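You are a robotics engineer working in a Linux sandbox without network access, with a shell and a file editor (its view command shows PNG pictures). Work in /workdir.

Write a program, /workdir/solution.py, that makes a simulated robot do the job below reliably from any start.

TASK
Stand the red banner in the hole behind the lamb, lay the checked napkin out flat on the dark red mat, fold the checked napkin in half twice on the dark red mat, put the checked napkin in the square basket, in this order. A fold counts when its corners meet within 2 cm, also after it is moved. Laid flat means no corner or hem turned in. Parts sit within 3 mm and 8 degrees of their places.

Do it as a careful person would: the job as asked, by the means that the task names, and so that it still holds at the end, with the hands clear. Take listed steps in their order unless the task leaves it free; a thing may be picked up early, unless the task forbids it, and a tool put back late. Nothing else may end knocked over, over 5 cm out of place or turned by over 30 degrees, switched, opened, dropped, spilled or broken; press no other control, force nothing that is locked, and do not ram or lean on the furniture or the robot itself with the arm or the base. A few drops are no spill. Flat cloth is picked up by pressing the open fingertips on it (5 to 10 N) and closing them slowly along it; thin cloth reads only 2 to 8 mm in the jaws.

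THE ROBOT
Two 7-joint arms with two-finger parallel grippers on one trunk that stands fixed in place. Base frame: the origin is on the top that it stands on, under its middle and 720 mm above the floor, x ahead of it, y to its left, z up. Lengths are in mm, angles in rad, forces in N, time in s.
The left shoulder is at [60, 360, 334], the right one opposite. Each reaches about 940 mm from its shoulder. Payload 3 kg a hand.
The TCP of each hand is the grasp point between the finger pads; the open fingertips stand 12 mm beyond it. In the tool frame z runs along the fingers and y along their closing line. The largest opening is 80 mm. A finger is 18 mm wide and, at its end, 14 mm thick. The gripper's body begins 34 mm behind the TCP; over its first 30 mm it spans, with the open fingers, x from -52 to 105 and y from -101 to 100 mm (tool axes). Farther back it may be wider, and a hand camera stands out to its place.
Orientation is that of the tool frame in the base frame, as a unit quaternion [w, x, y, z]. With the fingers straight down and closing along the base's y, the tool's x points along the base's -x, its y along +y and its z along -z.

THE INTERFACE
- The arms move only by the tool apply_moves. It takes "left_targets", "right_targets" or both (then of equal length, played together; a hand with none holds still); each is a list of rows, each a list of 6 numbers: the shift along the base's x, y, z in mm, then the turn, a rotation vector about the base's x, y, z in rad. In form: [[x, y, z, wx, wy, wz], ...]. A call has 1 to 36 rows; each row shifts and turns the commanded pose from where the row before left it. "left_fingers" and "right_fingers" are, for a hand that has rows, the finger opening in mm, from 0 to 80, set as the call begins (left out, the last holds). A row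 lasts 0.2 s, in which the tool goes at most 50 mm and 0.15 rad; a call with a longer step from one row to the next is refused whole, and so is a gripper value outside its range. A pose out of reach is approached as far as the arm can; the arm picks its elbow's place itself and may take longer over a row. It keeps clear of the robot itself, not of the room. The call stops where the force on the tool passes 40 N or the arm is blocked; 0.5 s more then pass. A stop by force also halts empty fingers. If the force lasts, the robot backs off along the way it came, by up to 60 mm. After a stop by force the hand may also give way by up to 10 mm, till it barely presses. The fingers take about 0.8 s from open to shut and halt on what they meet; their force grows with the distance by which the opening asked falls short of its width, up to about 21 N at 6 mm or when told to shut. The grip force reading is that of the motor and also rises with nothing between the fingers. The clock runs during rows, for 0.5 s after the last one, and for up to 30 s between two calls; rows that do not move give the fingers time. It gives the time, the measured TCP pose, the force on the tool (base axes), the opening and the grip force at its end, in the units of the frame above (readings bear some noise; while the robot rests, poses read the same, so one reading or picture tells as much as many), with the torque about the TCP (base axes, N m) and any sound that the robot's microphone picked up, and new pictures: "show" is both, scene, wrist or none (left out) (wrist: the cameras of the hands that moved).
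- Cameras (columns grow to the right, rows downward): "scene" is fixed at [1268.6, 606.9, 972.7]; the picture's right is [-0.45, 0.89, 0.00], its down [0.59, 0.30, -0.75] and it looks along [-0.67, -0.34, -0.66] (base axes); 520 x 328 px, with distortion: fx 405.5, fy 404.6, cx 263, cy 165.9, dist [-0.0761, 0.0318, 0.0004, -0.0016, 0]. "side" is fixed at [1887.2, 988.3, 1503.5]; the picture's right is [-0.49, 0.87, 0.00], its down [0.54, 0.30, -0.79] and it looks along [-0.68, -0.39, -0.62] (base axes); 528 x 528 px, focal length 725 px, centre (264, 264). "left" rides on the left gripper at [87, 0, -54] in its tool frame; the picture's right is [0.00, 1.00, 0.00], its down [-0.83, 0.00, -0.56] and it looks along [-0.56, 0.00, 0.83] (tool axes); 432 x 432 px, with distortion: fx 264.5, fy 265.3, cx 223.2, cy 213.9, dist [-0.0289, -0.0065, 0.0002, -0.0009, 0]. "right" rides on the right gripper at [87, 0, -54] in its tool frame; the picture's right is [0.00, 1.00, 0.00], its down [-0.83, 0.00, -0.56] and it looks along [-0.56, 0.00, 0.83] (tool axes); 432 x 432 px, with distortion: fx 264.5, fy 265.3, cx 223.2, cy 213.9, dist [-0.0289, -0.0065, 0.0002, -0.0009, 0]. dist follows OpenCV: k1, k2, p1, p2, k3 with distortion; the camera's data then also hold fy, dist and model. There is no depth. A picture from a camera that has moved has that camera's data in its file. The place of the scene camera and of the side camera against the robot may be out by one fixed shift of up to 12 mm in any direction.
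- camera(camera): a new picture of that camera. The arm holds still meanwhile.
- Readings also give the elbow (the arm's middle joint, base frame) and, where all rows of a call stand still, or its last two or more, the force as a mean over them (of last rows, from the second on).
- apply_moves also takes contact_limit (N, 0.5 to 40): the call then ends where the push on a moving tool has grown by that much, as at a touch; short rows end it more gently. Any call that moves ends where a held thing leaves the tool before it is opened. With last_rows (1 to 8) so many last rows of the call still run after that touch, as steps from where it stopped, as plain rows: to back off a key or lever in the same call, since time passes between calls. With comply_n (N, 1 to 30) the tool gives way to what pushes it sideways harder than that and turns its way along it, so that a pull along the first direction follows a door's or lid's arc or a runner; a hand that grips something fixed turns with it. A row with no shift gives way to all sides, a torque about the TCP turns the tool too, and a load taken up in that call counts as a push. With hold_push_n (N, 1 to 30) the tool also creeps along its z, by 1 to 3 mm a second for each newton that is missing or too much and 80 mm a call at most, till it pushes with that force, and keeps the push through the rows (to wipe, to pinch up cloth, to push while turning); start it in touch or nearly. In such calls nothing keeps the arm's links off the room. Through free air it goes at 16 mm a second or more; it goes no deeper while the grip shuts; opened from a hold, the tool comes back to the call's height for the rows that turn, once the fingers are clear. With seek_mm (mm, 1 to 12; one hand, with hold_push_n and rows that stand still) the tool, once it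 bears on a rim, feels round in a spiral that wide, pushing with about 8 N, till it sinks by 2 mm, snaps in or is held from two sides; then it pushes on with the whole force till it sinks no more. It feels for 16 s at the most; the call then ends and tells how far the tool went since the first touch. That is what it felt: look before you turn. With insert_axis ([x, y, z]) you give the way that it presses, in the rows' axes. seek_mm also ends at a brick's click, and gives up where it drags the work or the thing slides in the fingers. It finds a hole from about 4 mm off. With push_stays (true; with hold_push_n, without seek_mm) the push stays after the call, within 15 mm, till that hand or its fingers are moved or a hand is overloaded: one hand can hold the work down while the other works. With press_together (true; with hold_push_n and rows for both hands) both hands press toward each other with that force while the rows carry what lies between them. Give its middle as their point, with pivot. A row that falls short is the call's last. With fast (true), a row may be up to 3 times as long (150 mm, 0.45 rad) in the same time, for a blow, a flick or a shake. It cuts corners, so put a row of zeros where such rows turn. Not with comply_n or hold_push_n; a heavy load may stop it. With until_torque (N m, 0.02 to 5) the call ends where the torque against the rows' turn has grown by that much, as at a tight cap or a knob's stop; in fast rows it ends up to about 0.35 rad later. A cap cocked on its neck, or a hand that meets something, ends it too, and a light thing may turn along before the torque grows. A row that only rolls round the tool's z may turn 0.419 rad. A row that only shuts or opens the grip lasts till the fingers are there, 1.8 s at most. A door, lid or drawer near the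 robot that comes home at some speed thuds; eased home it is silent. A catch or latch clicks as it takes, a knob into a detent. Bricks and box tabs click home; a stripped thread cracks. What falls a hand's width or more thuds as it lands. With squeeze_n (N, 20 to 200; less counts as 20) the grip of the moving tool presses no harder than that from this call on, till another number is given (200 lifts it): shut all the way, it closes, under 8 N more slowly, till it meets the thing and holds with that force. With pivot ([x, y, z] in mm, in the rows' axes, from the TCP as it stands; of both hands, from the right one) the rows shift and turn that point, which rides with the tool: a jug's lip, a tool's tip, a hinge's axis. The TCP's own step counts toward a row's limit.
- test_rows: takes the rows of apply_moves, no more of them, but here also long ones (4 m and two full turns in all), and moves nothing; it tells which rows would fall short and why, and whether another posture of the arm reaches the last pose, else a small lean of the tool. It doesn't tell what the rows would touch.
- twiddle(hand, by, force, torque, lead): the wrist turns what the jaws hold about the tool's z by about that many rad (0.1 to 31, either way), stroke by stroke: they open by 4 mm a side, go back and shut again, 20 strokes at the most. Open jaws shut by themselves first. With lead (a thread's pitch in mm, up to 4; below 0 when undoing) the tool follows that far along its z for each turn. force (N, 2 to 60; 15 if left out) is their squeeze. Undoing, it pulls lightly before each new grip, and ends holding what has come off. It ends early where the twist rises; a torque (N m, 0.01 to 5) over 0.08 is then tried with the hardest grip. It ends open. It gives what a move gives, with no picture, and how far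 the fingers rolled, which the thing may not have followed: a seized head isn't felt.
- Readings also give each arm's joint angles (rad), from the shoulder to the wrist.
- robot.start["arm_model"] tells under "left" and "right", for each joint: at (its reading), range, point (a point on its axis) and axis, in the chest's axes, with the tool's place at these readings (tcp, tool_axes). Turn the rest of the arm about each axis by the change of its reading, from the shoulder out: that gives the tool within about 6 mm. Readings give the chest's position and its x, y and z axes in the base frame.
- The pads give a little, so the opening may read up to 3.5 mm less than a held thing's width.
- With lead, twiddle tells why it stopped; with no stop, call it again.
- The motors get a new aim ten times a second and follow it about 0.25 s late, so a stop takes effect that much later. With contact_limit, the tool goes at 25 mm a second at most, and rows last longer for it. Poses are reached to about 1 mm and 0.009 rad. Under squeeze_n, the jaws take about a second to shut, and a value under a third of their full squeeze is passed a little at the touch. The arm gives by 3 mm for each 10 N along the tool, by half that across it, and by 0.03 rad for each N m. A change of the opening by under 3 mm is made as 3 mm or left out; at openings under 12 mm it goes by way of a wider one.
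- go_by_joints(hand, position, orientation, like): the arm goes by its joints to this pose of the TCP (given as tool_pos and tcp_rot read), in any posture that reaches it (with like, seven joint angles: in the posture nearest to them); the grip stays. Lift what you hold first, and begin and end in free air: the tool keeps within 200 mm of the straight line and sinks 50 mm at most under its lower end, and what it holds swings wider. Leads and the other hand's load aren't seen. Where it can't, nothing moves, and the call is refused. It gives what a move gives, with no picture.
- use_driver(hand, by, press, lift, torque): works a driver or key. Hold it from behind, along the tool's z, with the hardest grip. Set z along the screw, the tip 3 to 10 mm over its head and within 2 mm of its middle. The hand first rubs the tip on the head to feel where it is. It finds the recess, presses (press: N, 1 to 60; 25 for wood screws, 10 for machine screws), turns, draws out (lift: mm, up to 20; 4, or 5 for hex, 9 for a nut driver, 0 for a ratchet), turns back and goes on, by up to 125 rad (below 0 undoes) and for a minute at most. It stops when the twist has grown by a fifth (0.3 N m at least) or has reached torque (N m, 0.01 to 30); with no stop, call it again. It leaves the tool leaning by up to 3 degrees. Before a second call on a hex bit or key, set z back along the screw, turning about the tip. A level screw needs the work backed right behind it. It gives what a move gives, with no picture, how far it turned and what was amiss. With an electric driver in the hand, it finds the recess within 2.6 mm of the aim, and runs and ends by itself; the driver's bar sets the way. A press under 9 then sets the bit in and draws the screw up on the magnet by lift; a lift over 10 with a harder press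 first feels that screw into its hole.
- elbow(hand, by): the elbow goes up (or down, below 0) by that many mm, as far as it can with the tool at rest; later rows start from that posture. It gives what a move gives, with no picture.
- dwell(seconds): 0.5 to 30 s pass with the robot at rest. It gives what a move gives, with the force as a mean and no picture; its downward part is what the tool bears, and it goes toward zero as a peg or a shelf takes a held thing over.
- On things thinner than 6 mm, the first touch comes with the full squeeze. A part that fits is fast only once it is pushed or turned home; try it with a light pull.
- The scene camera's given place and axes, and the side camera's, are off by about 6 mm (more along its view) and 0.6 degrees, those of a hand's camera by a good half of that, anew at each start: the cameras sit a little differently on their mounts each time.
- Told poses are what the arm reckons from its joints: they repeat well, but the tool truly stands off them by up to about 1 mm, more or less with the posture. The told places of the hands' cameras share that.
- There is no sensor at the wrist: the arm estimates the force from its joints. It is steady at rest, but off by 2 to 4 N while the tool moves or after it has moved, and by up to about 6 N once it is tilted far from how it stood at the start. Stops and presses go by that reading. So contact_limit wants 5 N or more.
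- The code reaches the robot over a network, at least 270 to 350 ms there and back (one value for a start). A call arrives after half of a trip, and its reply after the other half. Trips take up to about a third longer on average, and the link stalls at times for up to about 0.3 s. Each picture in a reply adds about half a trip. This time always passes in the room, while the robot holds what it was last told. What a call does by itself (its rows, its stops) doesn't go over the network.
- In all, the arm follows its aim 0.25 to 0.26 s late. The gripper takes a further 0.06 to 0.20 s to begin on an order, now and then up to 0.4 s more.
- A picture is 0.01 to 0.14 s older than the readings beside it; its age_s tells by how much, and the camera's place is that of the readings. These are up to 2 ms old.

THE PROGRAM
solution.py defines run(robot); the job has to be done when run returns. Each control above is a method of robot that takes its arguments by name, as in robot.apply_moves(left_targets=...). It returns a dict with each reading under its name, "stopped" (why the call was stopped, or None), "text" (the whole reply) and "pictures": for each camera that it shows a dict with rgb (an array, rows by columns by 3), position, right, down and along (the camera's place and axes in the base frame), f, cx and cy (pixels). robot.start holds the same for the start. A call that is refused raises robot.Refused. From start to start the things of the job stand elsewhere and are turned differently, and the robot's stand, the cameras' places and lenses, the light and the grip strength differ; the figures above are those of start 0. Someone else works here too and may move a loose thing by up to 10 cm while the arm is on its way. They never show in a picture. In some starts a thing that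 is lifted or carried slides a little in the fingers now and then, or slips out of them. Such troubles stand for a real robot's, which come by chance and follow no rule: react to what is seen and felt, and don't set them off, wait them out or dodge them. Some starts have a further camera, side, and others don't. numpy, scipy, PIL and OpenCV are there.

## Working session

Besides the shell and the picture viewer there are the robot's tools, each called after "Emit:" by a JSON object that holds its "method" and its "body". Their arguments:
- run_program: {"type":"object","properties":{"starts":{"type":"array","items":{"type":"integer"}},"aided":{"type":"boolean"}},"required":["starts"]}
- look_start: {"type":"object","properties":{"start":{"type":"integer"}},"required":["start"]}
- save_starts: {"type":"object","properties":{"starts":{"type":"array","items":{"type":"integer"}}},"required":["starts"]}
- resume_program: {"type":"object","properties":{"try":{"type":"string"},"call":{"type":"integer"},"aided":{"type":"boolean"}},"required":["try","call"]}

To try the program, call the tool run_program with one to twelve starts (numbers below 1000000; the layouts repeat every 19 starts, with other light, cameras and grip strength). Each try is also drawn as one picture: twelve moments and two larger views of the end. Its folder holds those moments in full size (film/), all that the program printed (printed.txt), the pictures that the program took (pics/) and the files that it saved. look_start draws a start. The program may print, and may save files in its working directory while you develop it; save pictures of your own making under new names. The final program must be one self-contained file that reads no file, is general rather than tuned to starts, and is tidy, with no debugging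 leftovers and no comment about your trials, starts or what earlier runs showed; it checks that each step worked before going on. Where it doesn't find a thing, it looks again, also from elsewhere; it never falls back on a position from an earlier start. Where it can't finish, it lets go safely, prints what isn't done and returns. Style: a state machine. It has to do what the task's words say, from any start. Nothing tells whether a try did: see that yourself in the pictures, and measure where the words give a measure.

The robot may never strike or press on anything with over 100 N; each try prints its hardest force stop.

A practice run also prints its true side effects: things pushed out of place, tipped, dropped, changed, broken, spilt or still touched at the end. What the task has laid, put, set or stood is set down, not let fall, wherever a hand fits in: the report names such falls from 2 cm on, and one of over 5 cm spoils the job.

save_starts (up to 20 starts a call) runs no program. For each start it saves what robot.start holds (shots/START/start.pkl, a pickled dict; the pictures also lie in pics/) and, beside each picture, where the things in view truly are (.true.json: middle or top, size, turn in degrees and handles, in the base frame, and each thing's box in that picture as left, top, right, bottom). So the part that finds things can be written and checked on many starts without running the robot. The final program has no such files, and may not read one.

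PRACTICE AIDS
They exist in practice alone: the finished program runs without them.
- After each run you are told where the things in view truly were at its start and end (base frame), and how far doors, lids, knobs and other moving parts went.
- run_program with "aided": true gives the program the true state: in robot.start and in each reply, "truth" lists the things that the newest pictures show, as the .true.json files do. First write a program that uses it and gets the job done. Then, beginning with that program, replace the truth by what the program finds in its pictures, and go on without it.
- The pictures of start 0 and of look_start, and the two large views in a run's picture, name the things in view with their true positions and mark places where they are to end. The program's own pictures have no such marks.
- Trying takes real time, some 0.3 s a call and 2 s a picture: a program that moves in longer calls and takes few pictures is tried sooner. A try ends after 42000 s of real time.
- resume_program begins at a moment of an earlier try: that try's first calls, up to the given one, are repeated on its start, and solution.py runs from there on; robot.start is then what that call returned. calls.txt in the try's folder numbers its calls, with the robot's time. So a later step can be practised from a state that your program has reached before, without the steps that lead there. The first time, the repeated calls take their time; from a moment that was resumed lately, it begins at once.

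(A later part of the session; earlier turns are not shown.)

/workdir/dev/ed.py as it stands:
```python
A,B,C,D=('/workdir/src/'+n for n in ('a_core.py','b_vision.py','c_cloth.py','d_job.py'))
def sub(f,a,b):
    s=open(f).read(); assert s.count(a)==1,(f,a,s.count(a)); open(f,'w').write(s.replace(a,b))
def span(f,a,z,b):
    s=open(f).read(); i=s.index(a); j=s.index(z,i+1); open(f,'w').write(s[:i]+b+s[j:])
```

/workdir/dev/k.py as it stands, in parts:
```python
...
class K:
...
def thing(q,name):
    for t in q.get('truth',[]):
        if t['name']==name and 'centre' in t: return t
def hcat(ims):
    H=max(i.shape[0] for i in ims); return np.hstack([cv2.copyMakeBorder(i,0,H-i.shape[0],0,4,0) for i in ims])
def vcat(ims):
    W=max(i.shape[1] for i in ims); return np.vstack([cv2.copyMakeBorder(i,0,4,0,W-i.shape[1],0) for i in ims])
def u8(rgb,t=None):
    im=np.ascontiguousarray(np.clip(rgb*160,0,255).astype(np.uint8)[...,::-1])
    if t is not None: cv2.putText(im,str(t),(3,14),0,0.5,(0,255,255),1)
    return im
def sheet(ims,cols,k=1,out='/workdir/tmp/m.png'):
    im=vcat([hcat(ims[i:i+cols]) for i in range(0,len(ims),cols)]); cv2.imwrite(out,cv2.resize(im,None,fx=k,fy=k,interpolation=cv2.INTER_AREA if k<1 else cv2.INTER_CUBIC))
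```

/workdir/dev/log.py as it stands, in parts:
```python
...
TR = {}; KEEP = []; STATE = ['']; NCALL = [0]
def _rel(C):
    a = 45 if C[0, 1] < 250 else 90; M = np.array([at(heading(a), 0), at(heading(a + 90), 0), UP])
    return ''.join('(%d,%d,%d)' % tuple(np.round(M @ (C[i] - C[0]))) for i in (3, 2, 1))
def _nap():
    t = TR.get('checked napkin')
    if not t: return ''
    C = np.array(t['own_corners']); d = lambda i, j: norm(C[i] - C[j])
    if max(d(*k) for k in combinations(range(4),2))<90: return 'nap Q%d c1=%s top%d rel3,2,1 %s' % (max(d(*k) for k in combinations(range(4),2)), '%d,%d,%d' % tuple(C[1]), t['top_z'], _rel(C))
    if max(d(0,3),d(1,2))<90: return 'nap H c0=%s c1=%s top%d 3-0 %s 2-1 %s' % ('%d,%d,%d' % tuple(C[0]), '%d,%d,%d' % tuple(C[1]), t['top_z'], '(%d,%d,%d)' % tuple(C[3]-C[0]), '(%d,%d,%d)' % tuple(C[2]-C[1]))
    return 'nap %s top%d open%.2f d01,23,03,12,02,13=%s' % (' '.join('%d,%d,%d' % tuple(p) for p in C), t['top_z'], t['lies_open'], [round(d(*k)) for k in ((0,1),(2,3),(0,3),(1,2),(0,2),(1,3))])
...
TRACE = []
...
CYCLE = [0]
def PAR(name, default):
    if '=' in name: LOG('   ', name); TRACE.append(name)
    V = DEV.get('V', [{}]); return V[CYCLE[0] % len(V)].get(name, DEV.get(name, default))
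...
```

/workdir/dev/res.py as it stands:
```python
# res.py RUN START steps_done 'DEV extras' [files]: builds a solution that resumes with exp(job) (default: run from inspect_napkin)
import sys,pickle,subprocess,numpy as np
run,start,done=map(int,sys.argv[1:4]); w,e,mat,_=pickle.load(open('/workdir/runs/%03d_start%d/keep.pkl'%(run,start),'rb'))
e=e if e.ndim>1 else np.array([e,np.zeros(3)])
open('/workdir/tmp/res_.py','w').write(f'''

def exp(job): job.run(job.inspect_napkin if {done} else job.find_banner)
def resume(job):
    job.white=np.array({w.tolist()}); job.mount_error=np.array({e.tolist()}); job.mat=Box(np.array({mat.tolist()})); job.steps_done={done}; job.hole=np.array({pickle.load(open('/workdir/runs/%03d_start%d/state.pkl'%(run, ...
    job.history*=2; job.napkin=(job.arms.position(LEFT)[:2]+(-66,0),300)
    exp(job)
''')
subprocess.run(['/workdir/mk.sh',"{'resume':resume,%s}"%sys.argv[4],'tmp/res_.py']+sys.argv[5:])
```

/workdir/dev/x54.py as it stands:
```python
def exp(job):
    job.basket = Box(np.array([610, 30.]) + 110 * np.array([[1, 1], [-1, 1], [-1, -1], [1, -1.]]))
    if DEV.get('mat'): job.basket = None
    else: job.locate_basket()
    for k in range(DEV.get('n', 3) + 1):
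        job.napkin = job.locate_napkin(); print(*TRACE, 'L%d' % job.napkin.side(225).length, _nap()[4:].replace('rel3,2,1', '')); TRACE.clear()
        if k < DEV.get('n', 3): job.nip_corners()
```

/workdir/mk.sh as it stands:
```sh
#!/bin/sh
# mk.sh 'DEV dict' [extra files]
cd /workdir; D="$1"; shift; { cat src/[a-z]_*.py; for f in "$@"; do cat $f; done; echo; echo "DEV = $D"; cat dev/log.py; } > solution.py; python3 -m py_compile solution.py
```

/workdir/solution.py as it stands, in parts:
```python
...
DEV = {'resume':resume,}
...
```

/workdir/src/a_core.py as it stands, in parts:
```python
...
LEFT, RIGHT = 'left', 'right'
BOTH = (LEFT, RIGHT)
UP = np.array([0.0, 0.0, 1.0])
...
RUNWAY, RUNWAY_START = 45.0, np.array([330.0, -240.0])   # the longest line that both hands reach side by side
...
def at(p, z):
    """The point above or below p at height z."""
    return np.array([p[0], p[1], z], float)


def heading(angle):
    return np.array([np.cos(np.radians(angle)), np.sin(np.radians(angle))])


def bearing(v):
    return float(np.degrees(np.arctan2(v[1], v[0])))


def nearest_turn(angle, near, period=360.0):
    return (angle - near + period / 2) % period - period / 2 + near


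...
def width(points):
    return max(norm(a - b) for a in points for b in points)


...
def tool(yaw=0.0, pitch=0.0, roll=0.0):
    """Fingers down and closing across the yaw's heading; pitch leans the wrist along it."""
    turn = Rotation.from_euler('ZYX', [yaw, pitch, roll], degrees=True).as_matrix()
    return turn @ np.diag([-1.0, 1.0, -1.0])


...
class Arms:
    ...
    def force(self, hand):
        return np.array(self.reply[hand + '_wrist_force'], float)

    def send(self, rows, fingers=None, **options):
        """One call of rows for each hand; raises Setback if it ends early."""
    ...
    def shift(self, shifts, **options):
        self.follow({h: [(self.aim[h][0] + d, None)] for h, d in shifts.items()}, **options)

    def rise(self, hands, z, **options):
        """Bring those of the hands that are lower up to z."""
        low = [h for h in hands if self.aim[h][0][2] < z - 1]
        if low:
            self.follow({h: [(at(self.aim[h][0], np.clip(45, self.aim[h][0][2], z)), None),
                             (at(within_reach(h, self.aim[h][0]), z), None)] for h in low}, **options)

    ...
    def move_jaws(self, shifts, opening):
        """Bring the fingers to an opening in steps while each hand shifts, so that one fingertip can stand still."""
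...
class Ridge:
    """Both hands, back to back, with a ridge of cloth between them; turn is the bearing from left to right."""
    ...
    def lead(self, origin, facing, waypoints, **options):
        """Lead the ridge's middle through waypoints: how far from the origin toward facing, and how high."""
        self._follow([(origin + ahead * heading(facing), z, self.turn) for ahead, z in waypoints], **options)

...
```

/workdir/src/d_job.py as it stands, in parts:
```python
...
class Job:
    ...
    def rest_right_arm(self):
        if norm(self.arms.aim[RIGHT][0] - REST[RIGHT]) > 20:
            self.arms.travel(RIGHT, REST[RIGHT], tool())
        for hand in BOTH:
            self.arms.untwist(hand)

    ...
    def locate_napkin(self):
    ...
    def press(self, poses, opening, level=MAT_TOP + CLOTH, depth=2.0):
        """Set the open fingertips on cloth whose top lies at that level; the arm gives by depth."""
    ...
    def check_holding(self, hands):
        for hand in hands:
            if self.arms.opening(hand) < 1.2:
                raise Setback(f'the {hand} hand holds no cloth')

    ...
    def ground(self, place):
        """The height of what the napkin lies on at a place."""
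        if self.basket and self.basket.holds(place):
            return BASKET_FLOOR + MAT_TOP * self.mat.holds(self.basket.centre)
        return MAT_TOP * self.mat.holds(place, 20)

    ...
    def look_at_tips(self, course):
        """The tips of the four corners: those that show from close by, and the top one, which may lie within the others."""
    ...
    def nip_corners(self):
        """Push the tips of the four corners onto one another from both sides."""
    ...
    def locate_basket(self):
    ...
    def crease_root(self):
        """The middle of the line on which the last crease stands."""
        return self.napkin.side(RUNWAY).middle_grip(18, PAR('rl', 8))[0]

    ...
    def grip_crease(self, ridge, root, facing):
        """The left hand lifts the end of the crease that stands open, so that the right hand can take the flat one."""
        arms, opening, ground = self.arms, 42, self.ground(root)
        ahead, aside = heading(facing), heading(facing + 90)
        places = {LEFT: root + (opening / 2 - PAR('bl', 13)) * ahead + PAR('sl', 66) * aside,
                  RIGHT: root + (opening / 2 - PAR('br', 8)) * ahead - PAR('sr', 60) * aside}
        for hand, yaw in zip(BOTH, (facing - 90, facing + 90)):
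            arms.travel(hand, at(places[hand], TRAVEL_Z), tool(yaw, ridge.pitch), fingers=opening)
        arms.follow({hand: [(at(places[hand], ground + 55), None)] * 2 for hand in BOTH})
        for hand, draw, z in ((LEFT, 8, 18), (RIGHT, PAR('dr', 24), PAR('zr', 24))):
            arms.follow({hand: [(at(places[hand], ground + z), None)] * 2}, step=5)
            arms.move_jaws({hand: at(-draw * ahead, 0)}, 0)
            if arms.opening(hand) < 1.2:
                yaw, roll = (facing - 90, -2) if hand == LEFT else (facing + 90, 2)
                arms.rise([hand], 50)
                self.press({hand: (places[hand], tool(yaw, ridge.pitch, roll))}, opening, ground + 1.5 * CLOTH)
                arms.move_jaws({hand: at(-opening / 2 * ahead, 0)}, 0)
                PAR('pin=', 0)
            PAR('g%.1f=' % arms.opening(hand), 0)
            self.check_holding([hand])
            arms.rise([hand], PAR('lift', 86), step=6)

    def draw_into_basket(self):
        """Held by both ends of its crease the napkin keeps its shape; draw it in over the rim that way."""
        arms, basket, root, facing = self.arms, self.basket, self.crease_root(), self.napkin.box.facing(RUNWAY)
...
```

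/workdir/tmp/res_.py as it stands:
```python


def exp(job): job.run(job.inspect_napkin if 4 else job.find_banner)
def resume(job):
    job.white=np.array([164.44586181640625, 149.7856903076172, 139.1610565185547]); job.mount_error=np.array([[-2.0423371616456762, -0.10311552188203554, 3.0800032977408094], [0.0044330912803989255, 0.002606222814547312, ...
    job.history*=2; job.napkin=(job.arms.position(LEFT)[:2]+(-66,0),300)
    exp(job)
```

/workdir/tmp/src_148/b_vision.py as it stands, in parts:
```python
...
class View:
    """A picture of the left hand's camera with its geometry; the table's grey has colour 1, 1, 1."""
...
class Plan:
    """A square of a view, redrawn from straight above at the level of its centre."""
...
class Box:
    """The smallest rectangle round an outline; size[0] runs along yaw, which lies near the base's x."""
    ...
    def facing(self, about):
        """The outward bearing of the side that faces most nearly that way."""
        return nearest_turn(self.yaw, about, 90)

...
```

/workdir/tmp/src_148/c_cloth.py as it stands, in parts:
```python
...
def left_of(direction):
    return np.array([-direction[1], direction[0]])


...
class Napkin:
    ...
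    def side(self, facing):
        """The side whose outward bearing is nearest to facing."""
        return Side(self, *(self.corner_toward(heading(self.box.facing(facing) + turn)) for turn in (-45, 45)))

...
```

View /workdir/tmp/m.png

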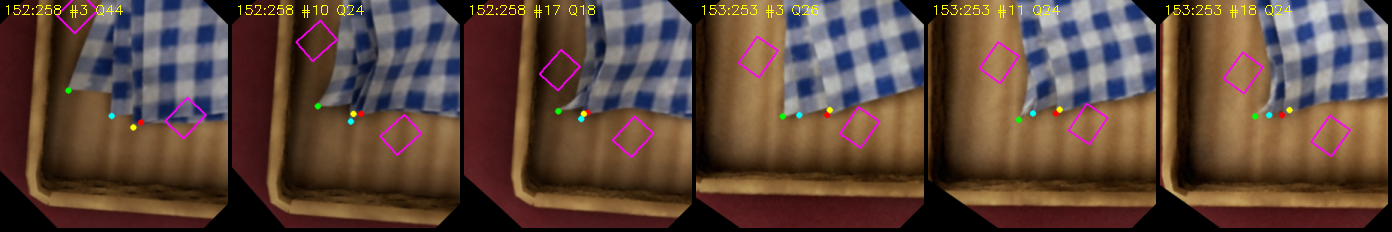

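```bash
cd /workdir/dev; grep -l -i 'jog' x*.py e*.py; for n in 44 45 46 47 48; do echo "--- x$n"; cat x$n.py | cut -c1-190 | grep -v '^$' | grep -v 'def say\|rest_right_arm'; done
```

```text
--- x44
def lay(self, ridge, start, facing, drop=150.0):
    start, facing = np.array([620., -60]), 180
    self.arms.rise(BOTH, drop + 20, step=18)
    ridge.swing(start, drop + 20, -90, step=20); peek(self, 'swung')
    descent = drop * np.array([(0.07, 1.03), (0.47, 0.88), (0.8, 0.67), (1.1, 0.39)])
    for ws in [descent[:3], descent[3:], [(drop + 45, 30)], [(drop + 65, 24), (drop + 75, 22)]]:
        ridge.lead(start, facing, ws, step=14); peek(self, '%d,%d' % tuple(ws[-1]))
    self.arms.move_jaws({h: at(10 * heading(facing), 0) for h in BOTH}, 28)
    self.arms.rise(BOTH, TRAVEL_Z, step=25); peek(self, 'free'); print(TR['checked napkin']['top_z'])
--- x45
def peek1(self, tag):
    arms = self.arms
    arms.send({LEFT: [np.zeros(6)] * 3}, show='scene')
    C = np.array(TR['checked napkin']['own_corners']); d = arms.position(RIGHT) - arms.position(LEFT); a = bearing(d)
    M = np.array([at(heading(a), 0), at(heading(a + 90), 0), UP]); m = (arms.position(LEFT) + arms.position(RIGHT)) / 2
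    f = lambda v: '(%d,%d,%d)' % tuple(np.round(M @ v))
    print(tag, 'L%.1f' % norm(d), 'c0', f(C[0] - m), 'c1', f(C[1] - m), '3-0', f(C[3] - C[0]), '2-1', f(C[2] - C[1]))
def lay(self, ridge, start, facing, turn, drop=150.0):
    self.arms.rise(BOTH, drop + 20, step=18); peek1(self, 'up'); L = ridge.length; p = np.array([465., -30])
    for d in (0, 4, -6, -14, -24, 0):
        ridge.length = L + d; ridge.lead(p, 0, [(0, 170)], step=5); peek1(self, str(d))
    ridge.swing(p, 170, -180, step=20); peek1(self, 'turned')
    ridge.swing(p + (0, 145), 170, 0, step=20); peek1(self, 'back')
    start, facing = p + (0, 145), -90; ridge.length = L - 8
    descent = drop * np.array([(0.07, 1.03), (0.47, 0.88), (0.8, 0.67), (1.1, 0.39)])
    for ws in [descent[:2], descent[2:3], descent[3:], [(drop + 45, 30)], [(drop + 65, 24), (drop + 75, 22)]]:
        ridge.lead(start, facing, ws, step=14); peek1(self, '%d,%d' % tuple(ws[-1]))
    self.arms.move_jaws({h: at(10 * heading(facing), 0) for h in BOTH}, 28)
    self.arms.rise(BOTH, TRAVEL_Z, step=25); peek1(self, 'free')
def exp(self):
    Job.lay_doubled = lay
--- x46
def peek(self, tag):
    arms = self.arms; o = arms.reply
    arms.send({LEFT: [np.zeros(6)]}, show='scene')
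    C = np.array(TR['checked napkin']['own_corners']); a = 45
    M = np.array([at(heading(a), 0), at(heading(a + 90), 0), UP]); m = (arms.position(LEFT) + arms.position(RIGHT)) / 2
    print(tag, 'c0(%d,%d)' % tuple((M @ (C[0] - m))[:2]), ''.join('(%d,%d)' % tuple(np.round(M @ (C[i] - C[0]))[:2]) for i in (3, 2, 1)))
def lead(ridge, start, facing, W, step=14):
    P = {h: [] for h in BOTH}
    for w in W:
        ahead, z, aside, turn, tilt = (list(w) + [0, 0, 0])[:5]
        mid = start + ahead * heading(facing) + aside * heading(facing + 90)
        for h, back, s in zip(BOTH, (0, 180), (1, -1)):
            half = ridge.length / 2 + 1; half = np.sqrt(half ** 2 - tilt ** 2 / 4)
            P[h].append((at(mid - half * heading(ridge.turn + turn + back), z + s * tilt / 2), tool(ridge.turn + turn + back, ridge.pitch)))
    ridge.arms.follow(P, step=step)
def lay(self, ridge, start, facing, drop=150.0):
    self.arms.rise(BOTH, drop + 20, step=18)
    ridge.swing(start, drop + 20, nearest_turn(facing + 90, -45, 180), step=20); peek(self, 'hang w%.1f,%.1f' % tuple(map(self.arms.opening, BOTH)))
    for T in DEV['T']:
        for W in T:
            lead(ridge, start, facing, W); peek(self, str(W[-1]).replace(' ', ''))
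        lead(ridge, start, facing, [(170, 70), (120, 130), (60, 175), (0, 175), (0, 185), (0, 170), (0, 170), (0, 170)], 20)
    lead(ridge, start, facing, D0 + [(195, 30), (215, 24)])
    self.arms.move_jaws({h: at(10 * heading(facing), 0) for h in BOTH}, 28)
    self.arms.rise(BOTH, TRAVEL_Z, step=25); peek(self, 'free')
D0 = [(10, 155), (70, 132), (120, 100), (165, 58)]
def exp(self):
    Job.lay_doubled = lay
--- x47
def peek(self, tag):
    arms = self.arms; o = arms.reply
    arms.send({LEFT: [np.zeros(6)]}, show='scene')
    C = np.array(TR['checked napkin']['own_corners']); a = 45
    M = np.array([at(heading(a), 0), at(heading(a + 90), 0), UP]); m = (arms.position(LEFT) + arms.position(RIGHT)) / 2
    print(tag, 'c0(%d,%d)' % tuple((M @ (C[0] - m))[:2]), ''.join('(%d,%d)' % tuple(np.round(M @ (C[i] - C[0]))[:2]) for i in (3, 2, 1)), 't%d' % TR['checked napkin']['top_z'])
def lead(ridge, start, facing, W, step=14, **o):
    P = {h: [] for h in BOTH}
    for w in W:
        ahead, z, roll, aside, turn, tilt = (list(w) + [0, 0, 0, 0])[:6]
        mid = start + ahead * heading(facing) + aside * heading(facing + 90)
        R = Rotation.from_rotvec(np.radians(roll) * at(heading(facing + 90), 0)).as_matrix()
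        for h, back, s in zip(BOTH, (0, 180), (1, -1)):
            half = ridge.length / 2 + 1; half = np.sqrt(half ** 2 - tilt ** 2 / 4)
            P[h].append((at(mid - half * heading(ridge.turn + turn + back), z + s * tilt / 2), R @ tool(ridge.turn + turn + back, ridge.pitch)))
    ridge.arms.follow(P, step=step, **o)
def lay(self, ridge, start, facing, drop=150.0):
    self.arms.rise(BOTH, drop + 20, step=18)
    ridge.swing(start, drop + 20, nearest_turn(facing + 90, -45, 180), step=20); peek(self, 'hang w%.1f,%.1f' % tuple(map(self.arms.opening, BOTH)))
    for W in DEV['T']:
        lead(ridge, start, facing, W); peek(self, str(W[-1]).replace(' ', ''))
    with suppress(Slipped): self.arms.set_fingers(BOTH, DEV.get('open', 20))
    for W in DEV['U']:
        lead(ridge, start, facing, W, step=8, picture=True); peek(self, 'o' + str(W[-1]).replace(' ', ''))
    self.arms.rise(BOTH, TRAVEL_Z, step=25)
D0 = [(10, 155), (70, 132), (120, 100), (165, 58)]
def exp(self):
    Job.lay_doubled = lay
--- x48
def exp(self):
    def see(tag):
        print(tag, TR['checked napkin']['own_corners'][1], ['%.0f' % s.first.blunt for s in self.napkin.sides()])
    see('start')
    self.stroke_corner(); see('stroke')
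    for hold in (1, 8):
        c = self.napkin.corner_toward(heading(135))
        self.press({RIGHT: (c.ideal + 18 * c.inward, tool(90))}, 0)
        self.arms.robot.dwell(seconds=hold); see('press%d' % hold)
```

```bash
cd /workdir; cat > dev/x55.py <<'EOF'

def peek(self, tag):
    arms = self.arms
    arms.send({LEFT: [np.zeros(6)]}, show='scene')
    C = np.array(TR['checked napkin']['own_corners']); M = np.array([at(heading(45), 0), at(heading(135), 0), UP])
    print(tag, 'F%d' % arms.force(LEFT)[2], 'Q%d' % width(C), 'c0(%d,%d,%d)' % tuple(np.round(M @ C[0])), _rel(C))
def slide(self, mode):
    arms = self.arms
    course = self.napkin.box.facing(RUNWAY) + 135
    tips = self.look_at_tips(course); low, top = tips[0], tips[-1]
    along = self.napkin.side(course + 45).along; ahead = left_of(along); g = self.ground(top)
    gap = (top - low) @ along; peek(self, 'gap%d' % gap)
    if mode == 'A':
        self.press({LEFT: (top + PAR('ia', 25) * along + PAR('ib', 16) * ahead, tool(bearing(ahead) - 45, 0))}, 0, g + PAR('lv', 2.5), PAR('dep', 0.5))
        peek(self, 'down')
        for k in range(PAR('n', 3)):
            arms.shift({LEFT: at(-8 * along, 0)}, step=2); peek(self, 'slid')
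    else:
        w = PAR('w', 50)
        self.press({LEFT: (low + (7 + w / 2) * along + 14 * ahead, tool(bearing(ahead), 0, PAR('roll', -1.5)))}, w, g + PAR('lv', 1.8), PAR('dep', 1.0))
        peek(self, 'down')
        for k in range(1, PAR('n', 2) + 1):
            arms.move_jaws({LEFT: at(-6 * along, 0)}, w - 12 * k); peek(self, 'slid')
    arms.rise([LEFT], 52, step=8); peek(self, 'up')
def exp(job):
    job.basket = Box(np.array([610, 30.]) + 110 * np.array([[1, 1], [-1, 1], [-1, -1], [1, -1.]]))
    if DEV.get('mat'): job.basket = None
    else: job.locate_basket()
    for mode in DEV['M'] + ' ':
        job.napkin = job.locate_napkin(); print(*TRACE, 'L%d' % job.napkin.side(225).length, _nap()[4:].replace('rel3,2,1', '')); TRACE.clear()
        if mode == 'N': job.nip_corners()
        elif mode != ' ': slide(job, mode)
EOF
python3 dev/res.py 148 253 4 "'M':'AB'" dev/x55.py
```

```text
(no output)
```

Emit:
{"method": "resume_program", "body": {"try": "148_start253", "call": 127, "aided": true}}

```text
start 253: the program ran to its end; ended at 468 s after 30 calls; force stops 0; side effects: napkin basket was pushed out of place; picture: runs/154_start253/film.png
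truly, at the start (base frame, mm): plaster lamb middle [268.0, 437.0, 40.0], turned 177.0 degrees; easter banner middle [476.0, 413.0, 73.0], turned -57.0 degrees; checked napkin middle [599.0, 522.0, 11.0], its own corners [[504.0, 640.0, 1.0], [507.0, 424.0, 1.0], [690.0, 392.0, 1.0], [683.0, 627.0, 1.0]], 48% lying open; dark red mat top [394.0, 46.0, 4.0], turned -91.0 degrees; square basket top [361.0, 613.0, 5.0], turned -90.0 degrees; dark red mat middle [394.0, 46.0, 2.0], turned -91.0 degrees; dye bowl middle [290.0, 950.0, 80.0], turned 0.0 degrees; square basket middle [361.0, 613.0, 15.0], turned -90.0 degrees; banner block middle [462.0, 436.0, 12.0], turned -57.0 degrees
truly, at the end (base frame, mm): plaster lamb middle [268.0, 437.0, 40.0], turned 177.0 degrees; easter banner middle [340.0, 441.0, 71.0], turned 14.0 degrees; checked napkin middle [594.0, 97.0, 13.0], its own corners [[484.0, 98.0, 12.0], [499.0, 83.0, 18.0], [502.0, 83.0, 16.0], [491.0, 94.0, 14.0]], 28% lying open; dark red mat top [394.0, 46.0, 4.0], turned -91.0 degrees; square basket top [614.0, 77.0, 9.0], turned -136.0 degrees; square basket middle [614.0, 77.0, 19.0], turned -136.0 degrees; small t-shirt middle [369.0, -384.0, 52.0], its own corners (two of the hem, then the upper outer ends) [[479.0, -359.0, 55.0], [476.0, -434.0, 49.0], [397.0, -451.0, 51.0], [400.0, -321.0, 52.0]], the middle of its top edge [480.0, -382.0, 51.0], 29% lying open; folded t-shirt middle [376.0, -382.0, 31.0], turned -89.0 degrees; dark red mat middle [394.0, 46.0, 2.0], turned -91.0 degrees; folded t-shirt middle [387.0, -389.0, 10.0], turned -91.0 degrees; banner block middle [462.0, 435.0, 12.0], turned -57.0 degrees
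L166 Q26 c1=537,53,13 top38  (1,-9,-2)(4,-26,-3)(1,-25,-2)
gap19 F0 Q26 c0(416,-317,15) (1,-9,-2)(4,-26,-3)(1,-25,-2)
down F5 Q25 c0(417,-318,15) (0,-8,-3)(3,-25,-4)(0,-24,-3)
slid F3 Q25 c0(415,-310,15) (0,-8,-3)(3,-25,-4)(0,-24,-3)
slid F3 Q26 c0(414,-302,14) (1,-9,-2)(2,-26,-3)(-1,-25,-2)
slid F2 Q26 c0(412,-294,14) (1,-9,-2)(4,-26,-3)(0,-24,-2)
up F-1 Q27 c0(412,-293,14) (1,-9,-1)(3,-27,-2)(0,-24,-1)
L175 Q27 c1=516,67,13 top28  (1,-9,-1)(3,-27,-2)(0,-24,-1)
gap28 F0 Q27 c0(412,-293,14) (1,-9,-1)(3,-27,-2)(0,-24,-1)
down F4 Q26 c0(413,-294,9) (0,-8,1)(2,-26,5)(-1,-25,7)
slid F3 Q25 c0(412,-293,10) (2,-12,2)(4,-22,13)(2,-19,17)
slid F2 Q35 c0(411,-275,11) (4,-30,-1)(3,-31,14)(1,-28,21)
up F0 Q23 c0(412,-273,12) (2,-8,2)(2,-23,4)(0,-21,6)
L172 Q23 c1=499,83,18 top27  (2,-8,2)(2,-23,4)(0,-21,6)
t=468 real 119
```

```bash
cd /workdir; grep -H '== draw\|== bring' runs/148_start*/log.txt | sed 's/.*start//; s/.log.txt:==//' | tr '\n' ' '; cat > dev/x56.py <<'EOF'

def exp(self):
    arms = self.arms; STATE[0]='y'
    def say(tag):
        STATE[0]='y'; self.rest_right_arm(); self.napkin=self.locate_napkin(); C = np.array(TR['checked napkin']['own_corners']); f = self.napkin.side(225).facing - 180
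        M = np.array([heading(f), heading(f + 90)]); D = (C[[3, 2, 1], :2] - C[0, :2]) @ M.T
        print(tag, *TRACE, 'Q%d' % width(C), *['(%d,%d)' % tuple(d) for d in D.round()], 'u-v %d' % (D[1:] @ (1, -1)).mean(), 'turn %d' % nearest_turn(f - 45, 0), 'top%d' % TR['checked napkin']['top_z']); TRACE.clear()
    say('start'); home = self.crease_root()
    for k,v in enumerate(DEV['V']):
        CYCLE[0]=k; root,facing=self.crease_root(),self.napkin.box.facing(45); ridge=Ridge(arms,124,facing-90,-23); STATE[0]='x' if k==0 else 'y'
        try:
            self.grip_crease(ridge,root,facing); STATE[0]='y'; ridge.turn = -45 + PAR('turn', 0)
            ridge.lead(home,45,[(-60,150),(-150,170),(-150,170),(-130,140),(-90,100),(-60,60),(-30,32),(-10,24),(0,22)],step=14)
        except Setback as e: print(e)
        arms.move_jaws({h: 4*UP for h in BOTH}, 24); arms.rise(BOTH,200,step=25)
        self.napkin=(home-60*heading(45),220)
        say(str(v))
EOF
cat > dev/x57.py <<'EOF'

def exp(self):
    self.block = np.array([357., 249]); self.basket = Box(np.array([610, 30.]) + 110 * np.array([[1, 1], [-1, 1], [-1, -1], [1, -1.]]))
    def say(tag):
        STATE[0]='inspect_napkin'; self.rest_right_arm(); self.napkin=self.locate_napkin(); C = np.array(TR['checked napkin']['own_corners']); f = self.napkin.side(225).facing - 180
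        M = np.array([heading(f), heading(f + 90)]); D = (C[[3, 2, 1], :2] - C[0, :2]) @ M.T
        print(tag, *TRACE, 'Q%d' % width(C), *['(%d,%d)' % tuple(d) for d in D.round()], 'u-v %d' % (D[1:] @ (1, -1)).mean(), 'turn %d' % nearest_turn(f - self.basket.facing(45), 0), 'top%d' % TR['checked napkin']['top_z']); TRACE.clear()
    self.locate_basket(); say('start')
    self.draw_into_basket(); say('')
    for k in range(DEV.get('n', 1)): self.nip_corners(); say('')
EOF
python3 dev/res.py 148 253 4 "'dr':34,'br':2" dev/x57.py
```

```text
251 bring_basket after call 94 251 draw_into_basket after call 103 252 bring_basket after call 95 252 draw_into_basket after call 104 253 bring_basket after call 98 253 draw_into_basket after call 107 254 bring_basket after call 96 254 draw_into_basket after call 105 255 bring_basket after call 94 255 draw_into_basket after call 103 256 bring_basket after call 128 256 draw_into_basket after call 137 258 bring_basket after call 97 258 draw_into_basket after call 106 
```

Emit:
{"method": "resume_program", "body": {"try": "148_start253", "call": 107, "aided": true}}

```text
start 253: the program ran to its end; ended at 435 s after 28 calls; force stops 0; side effects: napkin basket was pushed out of place; picture: runs/155_start253/film.png
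truly, at the start (base frame, mm): plaster lamb middle [268.0, 437.0, 40.0], turned 177.0 degrees; easter banner middle [476.0, 413.0, 73.0], turned -57.0 degrees; checked napkin middle [599.0, 522.0, 11.0], its own corners [[504.0, 640.0, 1.0], [507.0, 424.0, 1.0], [690.0, 392.0, 1.0], [683.0, 627.0, 1.0]], 48% lying open; dark red mat top [394.0, 46.0, 4.0], turned -91.0 degrees; square basket top [361.0, 613.0, 5.0], turned -90.0 degrees; dark red mat middle [394.0, 46.0, 2.0], turned -91.0 degrees; dye bowl middle [290.0, 950.0, 80.0], turned 0.0 degrees; square basket middle [361.0, 613.0, 15.0], turned -90.0 degrees; banner block middle [462.0, 436.0, 12.0], turned -57.0 degrees
truly, at the end (base frame, mm): plaster lamb middle [268.0, 437.0, 40.0], turned 177.0 degrees; easter banner middle [340.0, 441.0, 71.0], turned 14.0 degrees; checked napkin middle [618.0, 87.0, 14.0], its own corners [[508.0, 88.0, 21.0], [529.0, 73.0, 18.0], [532.0, 71.0, 11.0], [515.0, 86.0, 20.0]], 27% lying open; dark red mat top [394.0, 46.0, 4.0], turned -91.0 degrees; square basket top [614.0, 77.0, 9.0], turned -136.0 degrees; square basket middle [614.0, 77.0, 19.0], turned -136.0 degrees; small t-shirt middle [369.0, -384.0, 52.0], its own corners (two of the hem, then the upper outer ends) [[479.0, -359.0, 55.0], [476.0, -434.0, 49.0], [397.0, -451.0, 51.0], [400.0, -321.0, 52.0]], the middle of its top edge [480.0, -382.0, 51.0], 29% lying open; folded t-shirt middle [376.0, -382.0, 31.0], turned -89.0 degrees; folded t-shirt middle [387.0, -389.0, 10.0], turned -91.0 degrees; dark red mat middle [394.0, 46.0, 2.0], turned -91.0 degrees
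start Q11 (-3,-4) (-3,-10) (-6,-8) u-v 4 turn -4 top31
 g2.0= g2.4= draw Ur Q36 (-1,-8) (-9,-36) (-10,-34) u-v 25 turn 12 top39
 e39/0=0.27/37 nip_ Q31 (3,-7) (1,-29) (1,-26) u-v 28 turn 8 top32
t=434 real 176
```

```bash
cd /workdir/dev; python3 -c "
from k import *
ims=[cv2.resize(cv2.imread('/workdir/runs/151_start258/pics/%s.png'%n)[::-1,::-1][:260,:330],None,fx=1.4,fy=1.4,interpolation=cv2.INTER_CUBIC) for n in ('146_right','152_right','156_right')]
for run,s,i in ((155,253,0),(155,253,1),(151,258,-1)):
    k=K(run,s); q=[q for n,st,q in k.keep if st.startswith('inspect') and q['pictures']['left']['position'][2]<400]; q=q[i] if i<=0 else q[-2]
    v=View(q,k.white,k.err); t=thing(q,'checked napkin'); P=Plan(v,at(t['centre'],8),140,0.4); im=u8(P.rgb*0.9)
    im=cv2.warpAffine(im[::-1].copy(),cv2.getRotationMatrix2D((350,350),45,1),(700,700))[70:630,70:630]; ims.append(cv2.resize(im,(462,462)))
sheet(ims,3)"
```

```text
(no output)
```

View /workdir/tmp/m.png

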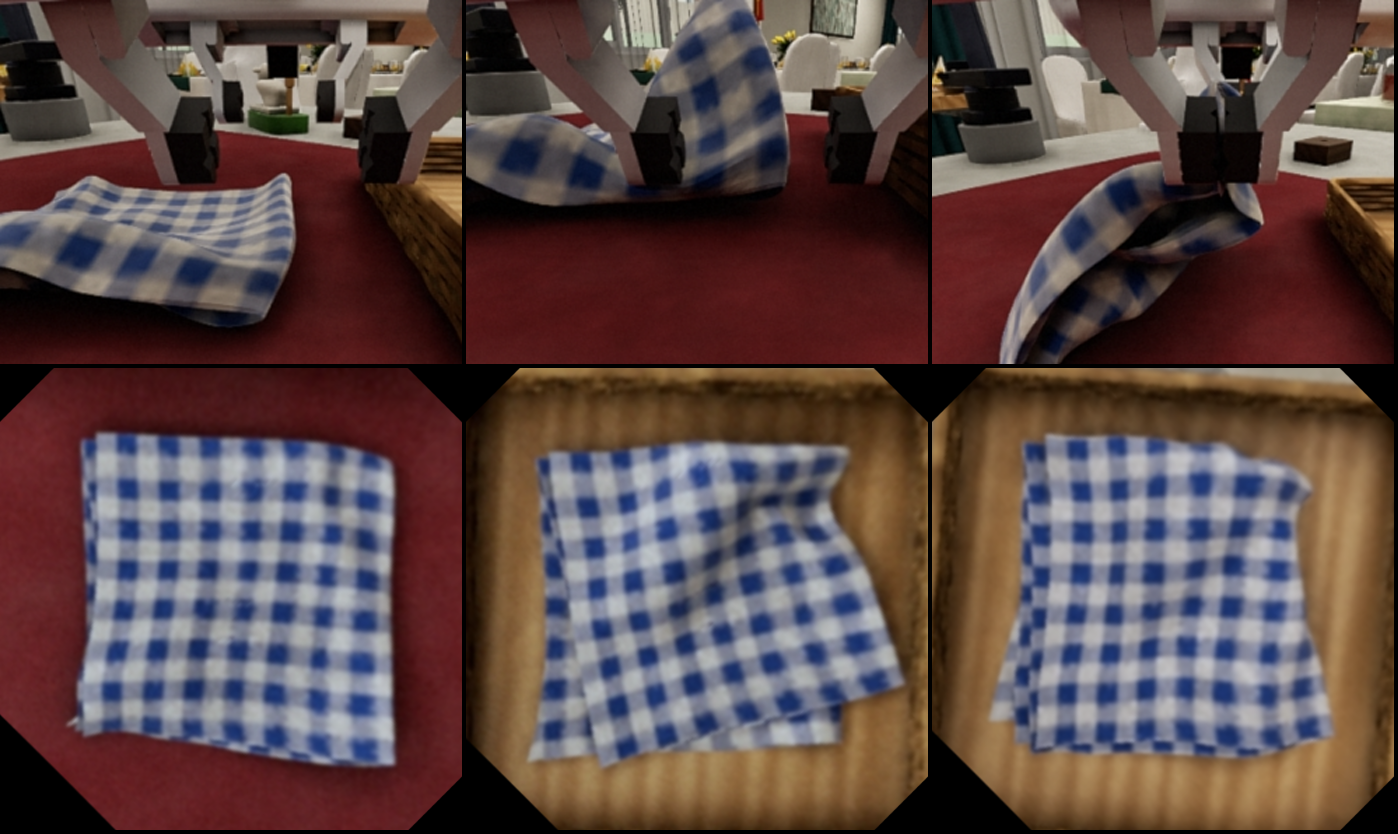

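```bash
cd /workdir; cat > dev/gv.py <<'EOF'
# gv.py RUN.. : right-hand grip pictures and the packet after the draw
from k import *
ims=[]
for r in sys.argv[1:]:
    d=glob.glob('/workdir/runs/%03d_start*'%int(r))[0]; fs=sorted(glob.glob(d+'/pics/*_right.png'))
    ims+=[cv2.resize(cv2.imread(f)[::-1,::-1][50:220,90:300],(222,180),interpolation=cv2.INTER_CUBIC) for f in fs[2:7]]
    k=K(int(r),int(d.split('start')[1])); c=[n for n,st,q in k.keep if st=='draw_into_basket'][-1]; q=[q for n,st,q in k.keep if n>c][0]
    v=View(q,k.white,k.err); t=thing(q,'checked napkin'); P=Plan(v,at(t['centre'],8),140,1); im=u8(P.rgb*0.9)
    ims.append(cv2.resize(cv2.warpAffine(im[::-1].copy(),cv2.getRotationMatrix2D((140,140),45,1),(280,280))[30:250,30:250],(180,180)))
sheet(ims,6)
EOF
python3 dev/res.py 148 253 4 "'dr':18,'br':1,'zr':18,'n':0,'pics':['draw_into_basket']" dev/x57.py
```

```text
(no output)
```

Emit:
{"method": "resume_program", "body": {"try": "148_start253", "call": 107, "aided": true}}

```text
start 253: the program ran to its end; ended at 420 s after 21 calls; force stops 0; side effects: napkin basket was pushed out of place; picture: runs/156_start253/film.png
truly, at the start (base frame, mm): plaster lamb middle [268.0, 437.0, 40.0], turned 177.0 degrees; easter banner middle [476.0, 413.0, 73.0], turned -57.0 degrees; checked napkin middle [599.0, 522.0, 11.0], its own corners [[504.0, 640.0, 1.0], [507.0, 424.0, 1.0], [690.0, 392.0, 1.0], [683.0, 627.0, 1.0]], 48% lying open; dark red mat top [394.0, 46.0, 4.0], turned -91.0 degrees; square basket top [361.0, 613.0, 5.0], turned -90.0 degrees; dark red mat middle [394.0, 46.0, 2.0], turned -91.0 degrees; dye bowl middle [290.0, 950.0, 80.0], turned 0.0 degrees; square basket middle [361.0, 613.0, 15.0],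 turned -90.0 degrees; banner block middle [462.0, 436.0, 12.0], turned -57.0 degrees
truly, at the end (base frame, mm): plaster lamb middle [268.0, 437.0, 40.0], turned 177.0 degrees; easter banner middle [340.0, 441.0, 71.0], turned 14.0 degrees; checked napkin middle [624.0, 85.0, 14.0], its own corners [[517.0, 72.0, 14.0], [528.0, 60.0, 13.0], [530.0, 60.0, 12.0], [525.0, 67.0, 12.0]], 27% lying open; dark red mat top [394.0, 46.0, 4.0], turned -91.0 degrees; square basket top [614.0, 77.0, 9.0], turned -136.0 degrees; square basket middle [614.0, 77.0, 19.0], turned -136.0 degrees; small t-shirt middle [369.0, -384.0, 52.0], its own corners (two of the hem, then the upper outer ends) [[479.0, -359.0, 55.0], [476.0, -434.0, 49.0], [397.0, -451.0, 51.0], [400.0, -321.0, 52.0]], the middle of its top edge [480.0, -382.0, 51.0], 29% lying open; folded t-shirt middle [376.0, -382.0, 31.0], turned -89.0 degrees; folded t-shirt middle [387.0, -389.0, 10.0], turned -91.0 degrees; dark red mat middle [394.0, 46.0, 2.0], turned -91.0 degrees
start Q11 (-3,-4) (-3,-10) (-6,-8) u-v 4 turn -4 top31
 g2.2= g4.4= draw Ur Q17 (0,-9) (-2,-18) (-4,-16) u-v 13 turn 11 top33
t=420 real 143
```

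```bash
cd /workdir; python3 dev/res.py 148 258 4 "'dr':18,'br':1,'zr':18,'n':0,'pics':['draw_into_basket']" dev/x57.py
```

```text
(no output)
```

Emit:
{"method": "resume_program", "body": {"try": "148_start258", "call": 106, "aided": true}}

```text
start 258: the program ran to its end; ended at 409 s after 21 calls; force stops 0; side effects: napkin basket was pushed out of place; picture: runs/157_start258/film.png
truly, at the start (base frame, mm): plaster lamb middle [214.0, 226.0, 40.0], turned 154.0 degrees; easter banner middle [355.0, 222.0, 73.0], turned -94.0 degrees; checked napkin middle [599.0, 322.0, 11.0], its own corners [[504.0, 440.0, 1.0], [507.0, 224.0, 1.0], [690.0, 192.0, 1.0], [683.0, 427.0, 1.0]], 48% lying open; dark red mat top [414.0, -150.0, 4.0], turned -90.0 degrees; square basket top [361.0, 413.0, 5.0], turned -90.0 degrees; square basket middle [361.0, 413.0, 15.0], turned -90.0 degrees; white egg middle [546.0, 742.0, 71.0], turned 0.0 degrees; dye bowl middle [290.0, 750.0, 80.0], turned 0.0 degrees; white egg middle [494.0, 794.0, 71.0], turned 0.0 degrees; dark red mat middle [414.0, -150.0, 2.0], turned -90.0 degrees; banner block middle [357.0, 249.0, 12.0], turned -94.0 degrees; boiled egg tray middle [520.0, 820.0, 50.0], turned 90.0 degrees; white egg middle [546.0, 846.0, 71.0], turned 0.0 degrees
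truly, at the end (base frame, mm): plaster lamb middle [214.0, 226.0, 40.0], turned 154.0 degrees; easter banner middle [275.0, 189.0, 71.0], turned -41.0 degrees; checked napkin middle [633.0, 35.0, 16.0], its own corners [[530.0, 49.0, 10.0], [538.0, 26.0, 15.0], [535.0, 27.0, 11.0], [532.0, 36.0, 11.0]], 26% lying open; dark red mat top [414.0, -150.0, 4.0], turned -90.0 degrees; square basket top [620.0, 29.0, 9.0], turned -139.0 degrees; square basket middle [620.0, 29.0, 19.0], turned -139.0 degrees; small t-shirt middle [369.0, -584.0, 52.0], its own corners (two of the hem, then the upper outer ends) [[479.0, -559.0, 55.0], [476.0, -634.0, 49.0], [397.0, -651.0, 51.0], [400.0, -521.0, 52.0]], the middle of its top edge [480.0, -582.0, 51.0], 29% lying open; folded t-shirt middle [376.0, -582.0, 31.0], turned -89.0 degrees; folded t-shirt middle [387.0, -589.0, 10.0], turned -91.0 degrees; dark red mat middle [414.0, -150.0, 2.0], turned -90.0 degrees; banner block middle [357.0, 249.0, 12.0], turned -95.0 degrees
start Q17 (-7,-9) (-10,-14) (-12,-11) u-v 1 turn 1 top34
 g3.5= g2.3= draw Ur Q24 (-7,-11) (-11,-20) (-9,-23) u-v 11 turn 0 top40
t=409 real 139
```

```bash
cd /workdir/dev; python3 gv.py 156 157
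```

```text
(no output)
```

View /workdir/tmp/m.png

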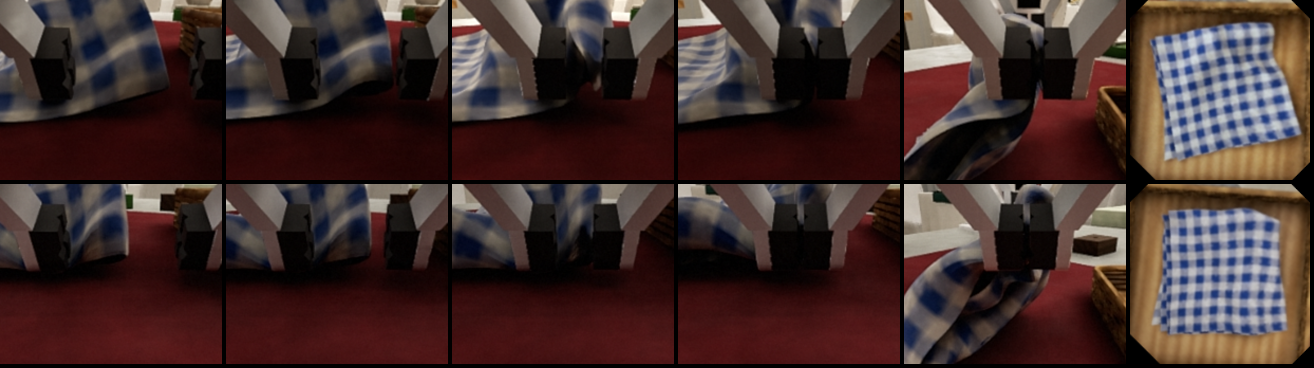

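```bash
cd /workdir; cat > dev/e37.py <<'EOF'
from ed import *
sub(D,"""            arms.rise([hand], PAR('lift', 86), step=6)
""","""            arms.rise([hand], PAR('lift', 86), step=6)
        arms.rise(BOTH, 86, step=6)
        self.check_holding(BOTH)
""")
sub(D,"PAR('dr', 24), PAR('zr', 24)","PAR('dr', 18), PAR('zr', 18)"); sub(D,"PAR('br', 8)","PAR('br', 1)")
EOF
(cd dev; PYTHONPATH=. python3 e37.py); python3 dev/res.py 148 253 4 "'lift':0,'br':3,'n':1,'pics':['draw_into_basket']" dev/x57.py
```

```text
(no output)
```

Emit:
{"method": "resume_program", "body": {"try": "148_start253", "call": 107, "aided": true}}

```text
start 253: the program ran to its end; ended at 434 s after 27 calls; force stops 0; side effects: napkin basket was pushed out of place; picture: runs/158_start253/film.png
truly, at the start (base frame, mm): plaster lamb middle [268.0, 437.0, 40.0], turned 177.0 degrees; easter banner middle [476.0, 413.0, 73.0], turned -57.0 degrees; checked napkin middle [599.0, 522.0, 11.0], its own corners [[504.0, 640.0, 1.0], [507.0, 424.0, 1.0], [690.0, 392.0, 1.0], [683.0, 627.0, 1.0]], 48% lying open; dark red mat top [394.0, 46.0, 4.0], turned -91.0 degrees; square basket top [361.0, 613.0, 5.0], turned -90.0 degrees; dark red mat middle [394.0, 46.0, 2.0], turned -91.0 degrees; dye bowl middle [290.0, 950.0, 80.0], turned 0.0 degrees; square basket middle [361.0, 613.0, 15.0], turned -90.0 degrees; banner block middle [462.0, 436.0, 12.0], turned -57.0 degrees
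truly, at the end (base frame, mm): plaster lamb middle [268.0, 437.0, 40.0], turned 177.0 degrees; easter banner middle [340.0, 441.0, 71.0], turned 14.0 degrees; checked napkin middle [614.0, 72.0, 12.0], its own corners [[512.0, 84.0, 19.0], [517.0, 74.0, 16.0], [521.0, 76.0, 16.0], [516.0, 80.0, 17.0]], 27% lying open; dark red mat top [394.0, 46.0, 4.0], turned -91.0 degrees; square basket top [614.0, 77.0, 9.0], turned -136.0 degrees; square basket middle [614.0, 77.0, 19.0], turned -136.0 degrees; small t-shirt middle [369.0, -384.0, 52.0], its own corners (two of the hem, then the upper outer ends) [[479.0, -359.0, 55.0], [476.0, -434.0, 49.0], [397.0, -451.0, 51.0], [400.0, -321.0, 52.0]], the middle of its top edge [480.0, -382.0, 51.0], 29% lying open; folded t-shirt middle [376.0, -382.0, 31.0], turned -89.0 degrees; folded t-shirt middle [387.0, -389.0, 10.0], turned -91.0 degrees; dark red mat middle [394.0, 46.0, 2.0], turned -91.0 degrees
start Q11 (-3,-4) (-3,-10) (-6,-8) u-v 4 turn -4 top31
 g2.2= g5.1= draw Ur Q18 (2,-8) (-2,-18) (-3,-17) u-v 14 turn -5 top23
 e25/17=0.28/18 nip_ Q12 (0,-6) (1,-12) (-3,-11) u-v 10 turn -2 top24
t=434 real 173
```

```bash
cd /workdir; python3 dev/res.py 148 254 4 "'lift':0,'br':3,'n':1,'pics':['draw_into_basket']" dev/x57.py
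```

```text
(no output)
```

Emit:
{"method": "resume_program", "body": {"try": "148_start254", "call": 105, "aided": true}}

```text
start 254: the program ran to its end; ended at 411 s after 19 calls; force stops 0; side effects: napkin basket was pushed out of place; checked napkin is still touched; picture: runs/159_start254/film.png
truly, at the start (base frame, mm): plaster lamb middle [273.0, 198.0, 40.0], turned 173.0 degrees; easter banner middle [403.0, 216.0, 73.0], turned -95.0 degrees; checked napkin middle [599.0, 322.0, 11.0], its own corners [[504.0, 440.0, 1.0], [507.0, 224.0, 1.0], [690.0, 192.0, 1.0], [683.0, 427.0, 1.0]], 48% lying open; dark red mat top [402.0, -154.0, 4.0], turned -90.0 degrees; square basket top [361.0, 413.0, 5.0], turned -90.0 degrees; square basket middle [361.0, 413.0, 15.0], turned -90.0 degrees; banner block middle [405.0, 243.0, 12.0], turned -95.0 degrees; dark red mat middle [402.0, -154.0, 2.0], turned -90.0 degrees
truly, at the end (base frame, mm): plaster lamb middle [273.0, 198.0, 40.0], turned 173.0 degrees; easter banner middle [339.0, 176.0, 71.0], turned -39.0 degrees; checked napkin middle [449.0, -131.0, 9.0], its own corners [[349.0, -118.0, 11.0], [352.0, -134.0, 10.0], [354.0, -133.0, 8.0], [351.0, -125.0, 7.0]], 26% lying open; dark red mat top [402.0, -154.0, 4.0], turned -90.0 degrees; square basket top [612.0, 37.0, 9.0], turned -137.0 degrees; dark red mat middle [402.0, -154.0, 2.0], turned -90.0 degrees; square basket middle [612.0, 37.0, 19.0], turned -137.0 degrees; banner block middle [403.0, 242.0, 12.0], turned -94.0 degrees
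start Q9 (-2,-5) (-5,-8) (-6,-7) u-v 2 turn -1 top22
Traceback (most recent call last):
  File "solution.py", line 1492, in run
    if 'resume' in DEV: DEV['resume'](job)
                        ~~~~~~~~~~~~~^^^^^
  File "solution.py", line 1406, in resume
    exp(job)
    ~~~^^^^^
  File "solution.py", line 1415, in exp
    self.draw_into_basket(); say('')
    ~~~~~~~~~~~~~~~~~~~~~^^
  File "solution.py", line 1471, in g
    try: return f(self)
                ~^^^^^^
  File "solution.py", line 1378, in draw_into_basket
    self.grip_crease(ridge, root, facing)
    ~~~~~~~~~~~~~~~~^^^^^^^^^^^^^^^^^^^^^
  File "solution.py", line 1369, in grip_crease
    self.check_holding([hand])
    ~~~~~~~~~~~~~~~~~~^^^^^^^^
  File "solution.py", line 1098, in check_holding
    raise Setback(f'the {hand} hand holds no cloth')
<run_path>.Setback: the right hand holds no cloth

g3.4= pin= g0.0= draw t=410 real 111
```

```bash
cd /workdir/dev; python3 gv.py 158 159
```

```text
Traceback (most recent call last):
  File "/workdir/dev/gv.py", line 7, in <module>
    k=K(int(r),int(d.split('start')[1])); c=[n for n,st,q in k.keep if st=='draw_into_basket'][-1]; q=[q for n,st,q in k.keep if n>c][0]
                                                                                                      ~~~~~~~~~~~~~~~~~~~~~~~~~~~~~~~^^^
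IndexError: list index out of range
```

View /workdir/tmp/m.png

```text
The path /workdir/tmp/m.png does not exist. Please provide a valid path.
```

```bash
cd /workdir/dev; sed -i 's/q=\[q for n,st,q in k.keep if n>c\]\[0\]/q=([q for n,st,q in k.keep if n>c]+[q for n,st,q in k.keep if st=="inspect_napkin"])[0]/' gv.py; python3 gv.py 158 159;  cp ../tmp/m.png ../tmp/m1.png; python3 -c "
from k import *
fs=sorted(glob.glob('/workdir/runs/159*/pics/*_right.png'))
ims=[cv2.resize(cv2.imread(f)[::-1,::-1][50:270,60:330],(222,180),interpolation=cv2.INTER_CUBIC) for f in [fs[1]]+fs[-5:]]
cv2.imwrite('/workdir/tmp/m.png',vcat([cv2.imread('/workdir/tmp/m1.png'),hcat(ims)]))"; tail -13 ../runs/159*/log.txt | cut -c1-100
```

```text
      nap Q14 c1=352,-132,10 top22 rel3,2,1 (-3,-6,-5)(-6,-13,-2)(-8,-12,-1)
  #15 t401 r [541.4, -111.4, 50.7] F[-3, 0, 4] w41.9 j-0.2 
      nap Q14 c1=351,-132,10 top22 rel3,2,1 (-3,-6,-5)(-6,-13,-3)(-8,-11,-1)
  #16 t405 r [542.0, -112.9, 21.6] F[-4, -2, 8] w41.2 j-0.2 
      nap Q15 c1=352,-132,11 top22 rel3,2,1 (-3,-6,-5)(-6,-13,-2)(-8,-12,0)
  #17 t406 r [537.1, -116.6, 20.7] F[0, 0, 7] w27.0 j-0.2 
      nap Q16 c1=353,-134,10 top22 rel3,2,1 (-3,-6,-4)(-6,-15,-3)(-8,-14,-1)
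  #18 t408 r [532.5, -121.2, 21.2] F[-2, -1, 8] w12.6 j-0.2 
      nap Q16 c1=353,-134,10 top22 rel3,2,1 (-4,-6,-4)(-6,-15,-3)(-8,-14,-1)
  #19 t410 r [527.0, -126.2, 21.4] F[-1, 0, 6] w0.0 j-0.2 
      nap Q16 c1=352,-134,10 top22 rel3,2,1 (-4,-6,-4)(-7,-14,-3)(-9,-13,-1)
    pin=
    g0.0=
```

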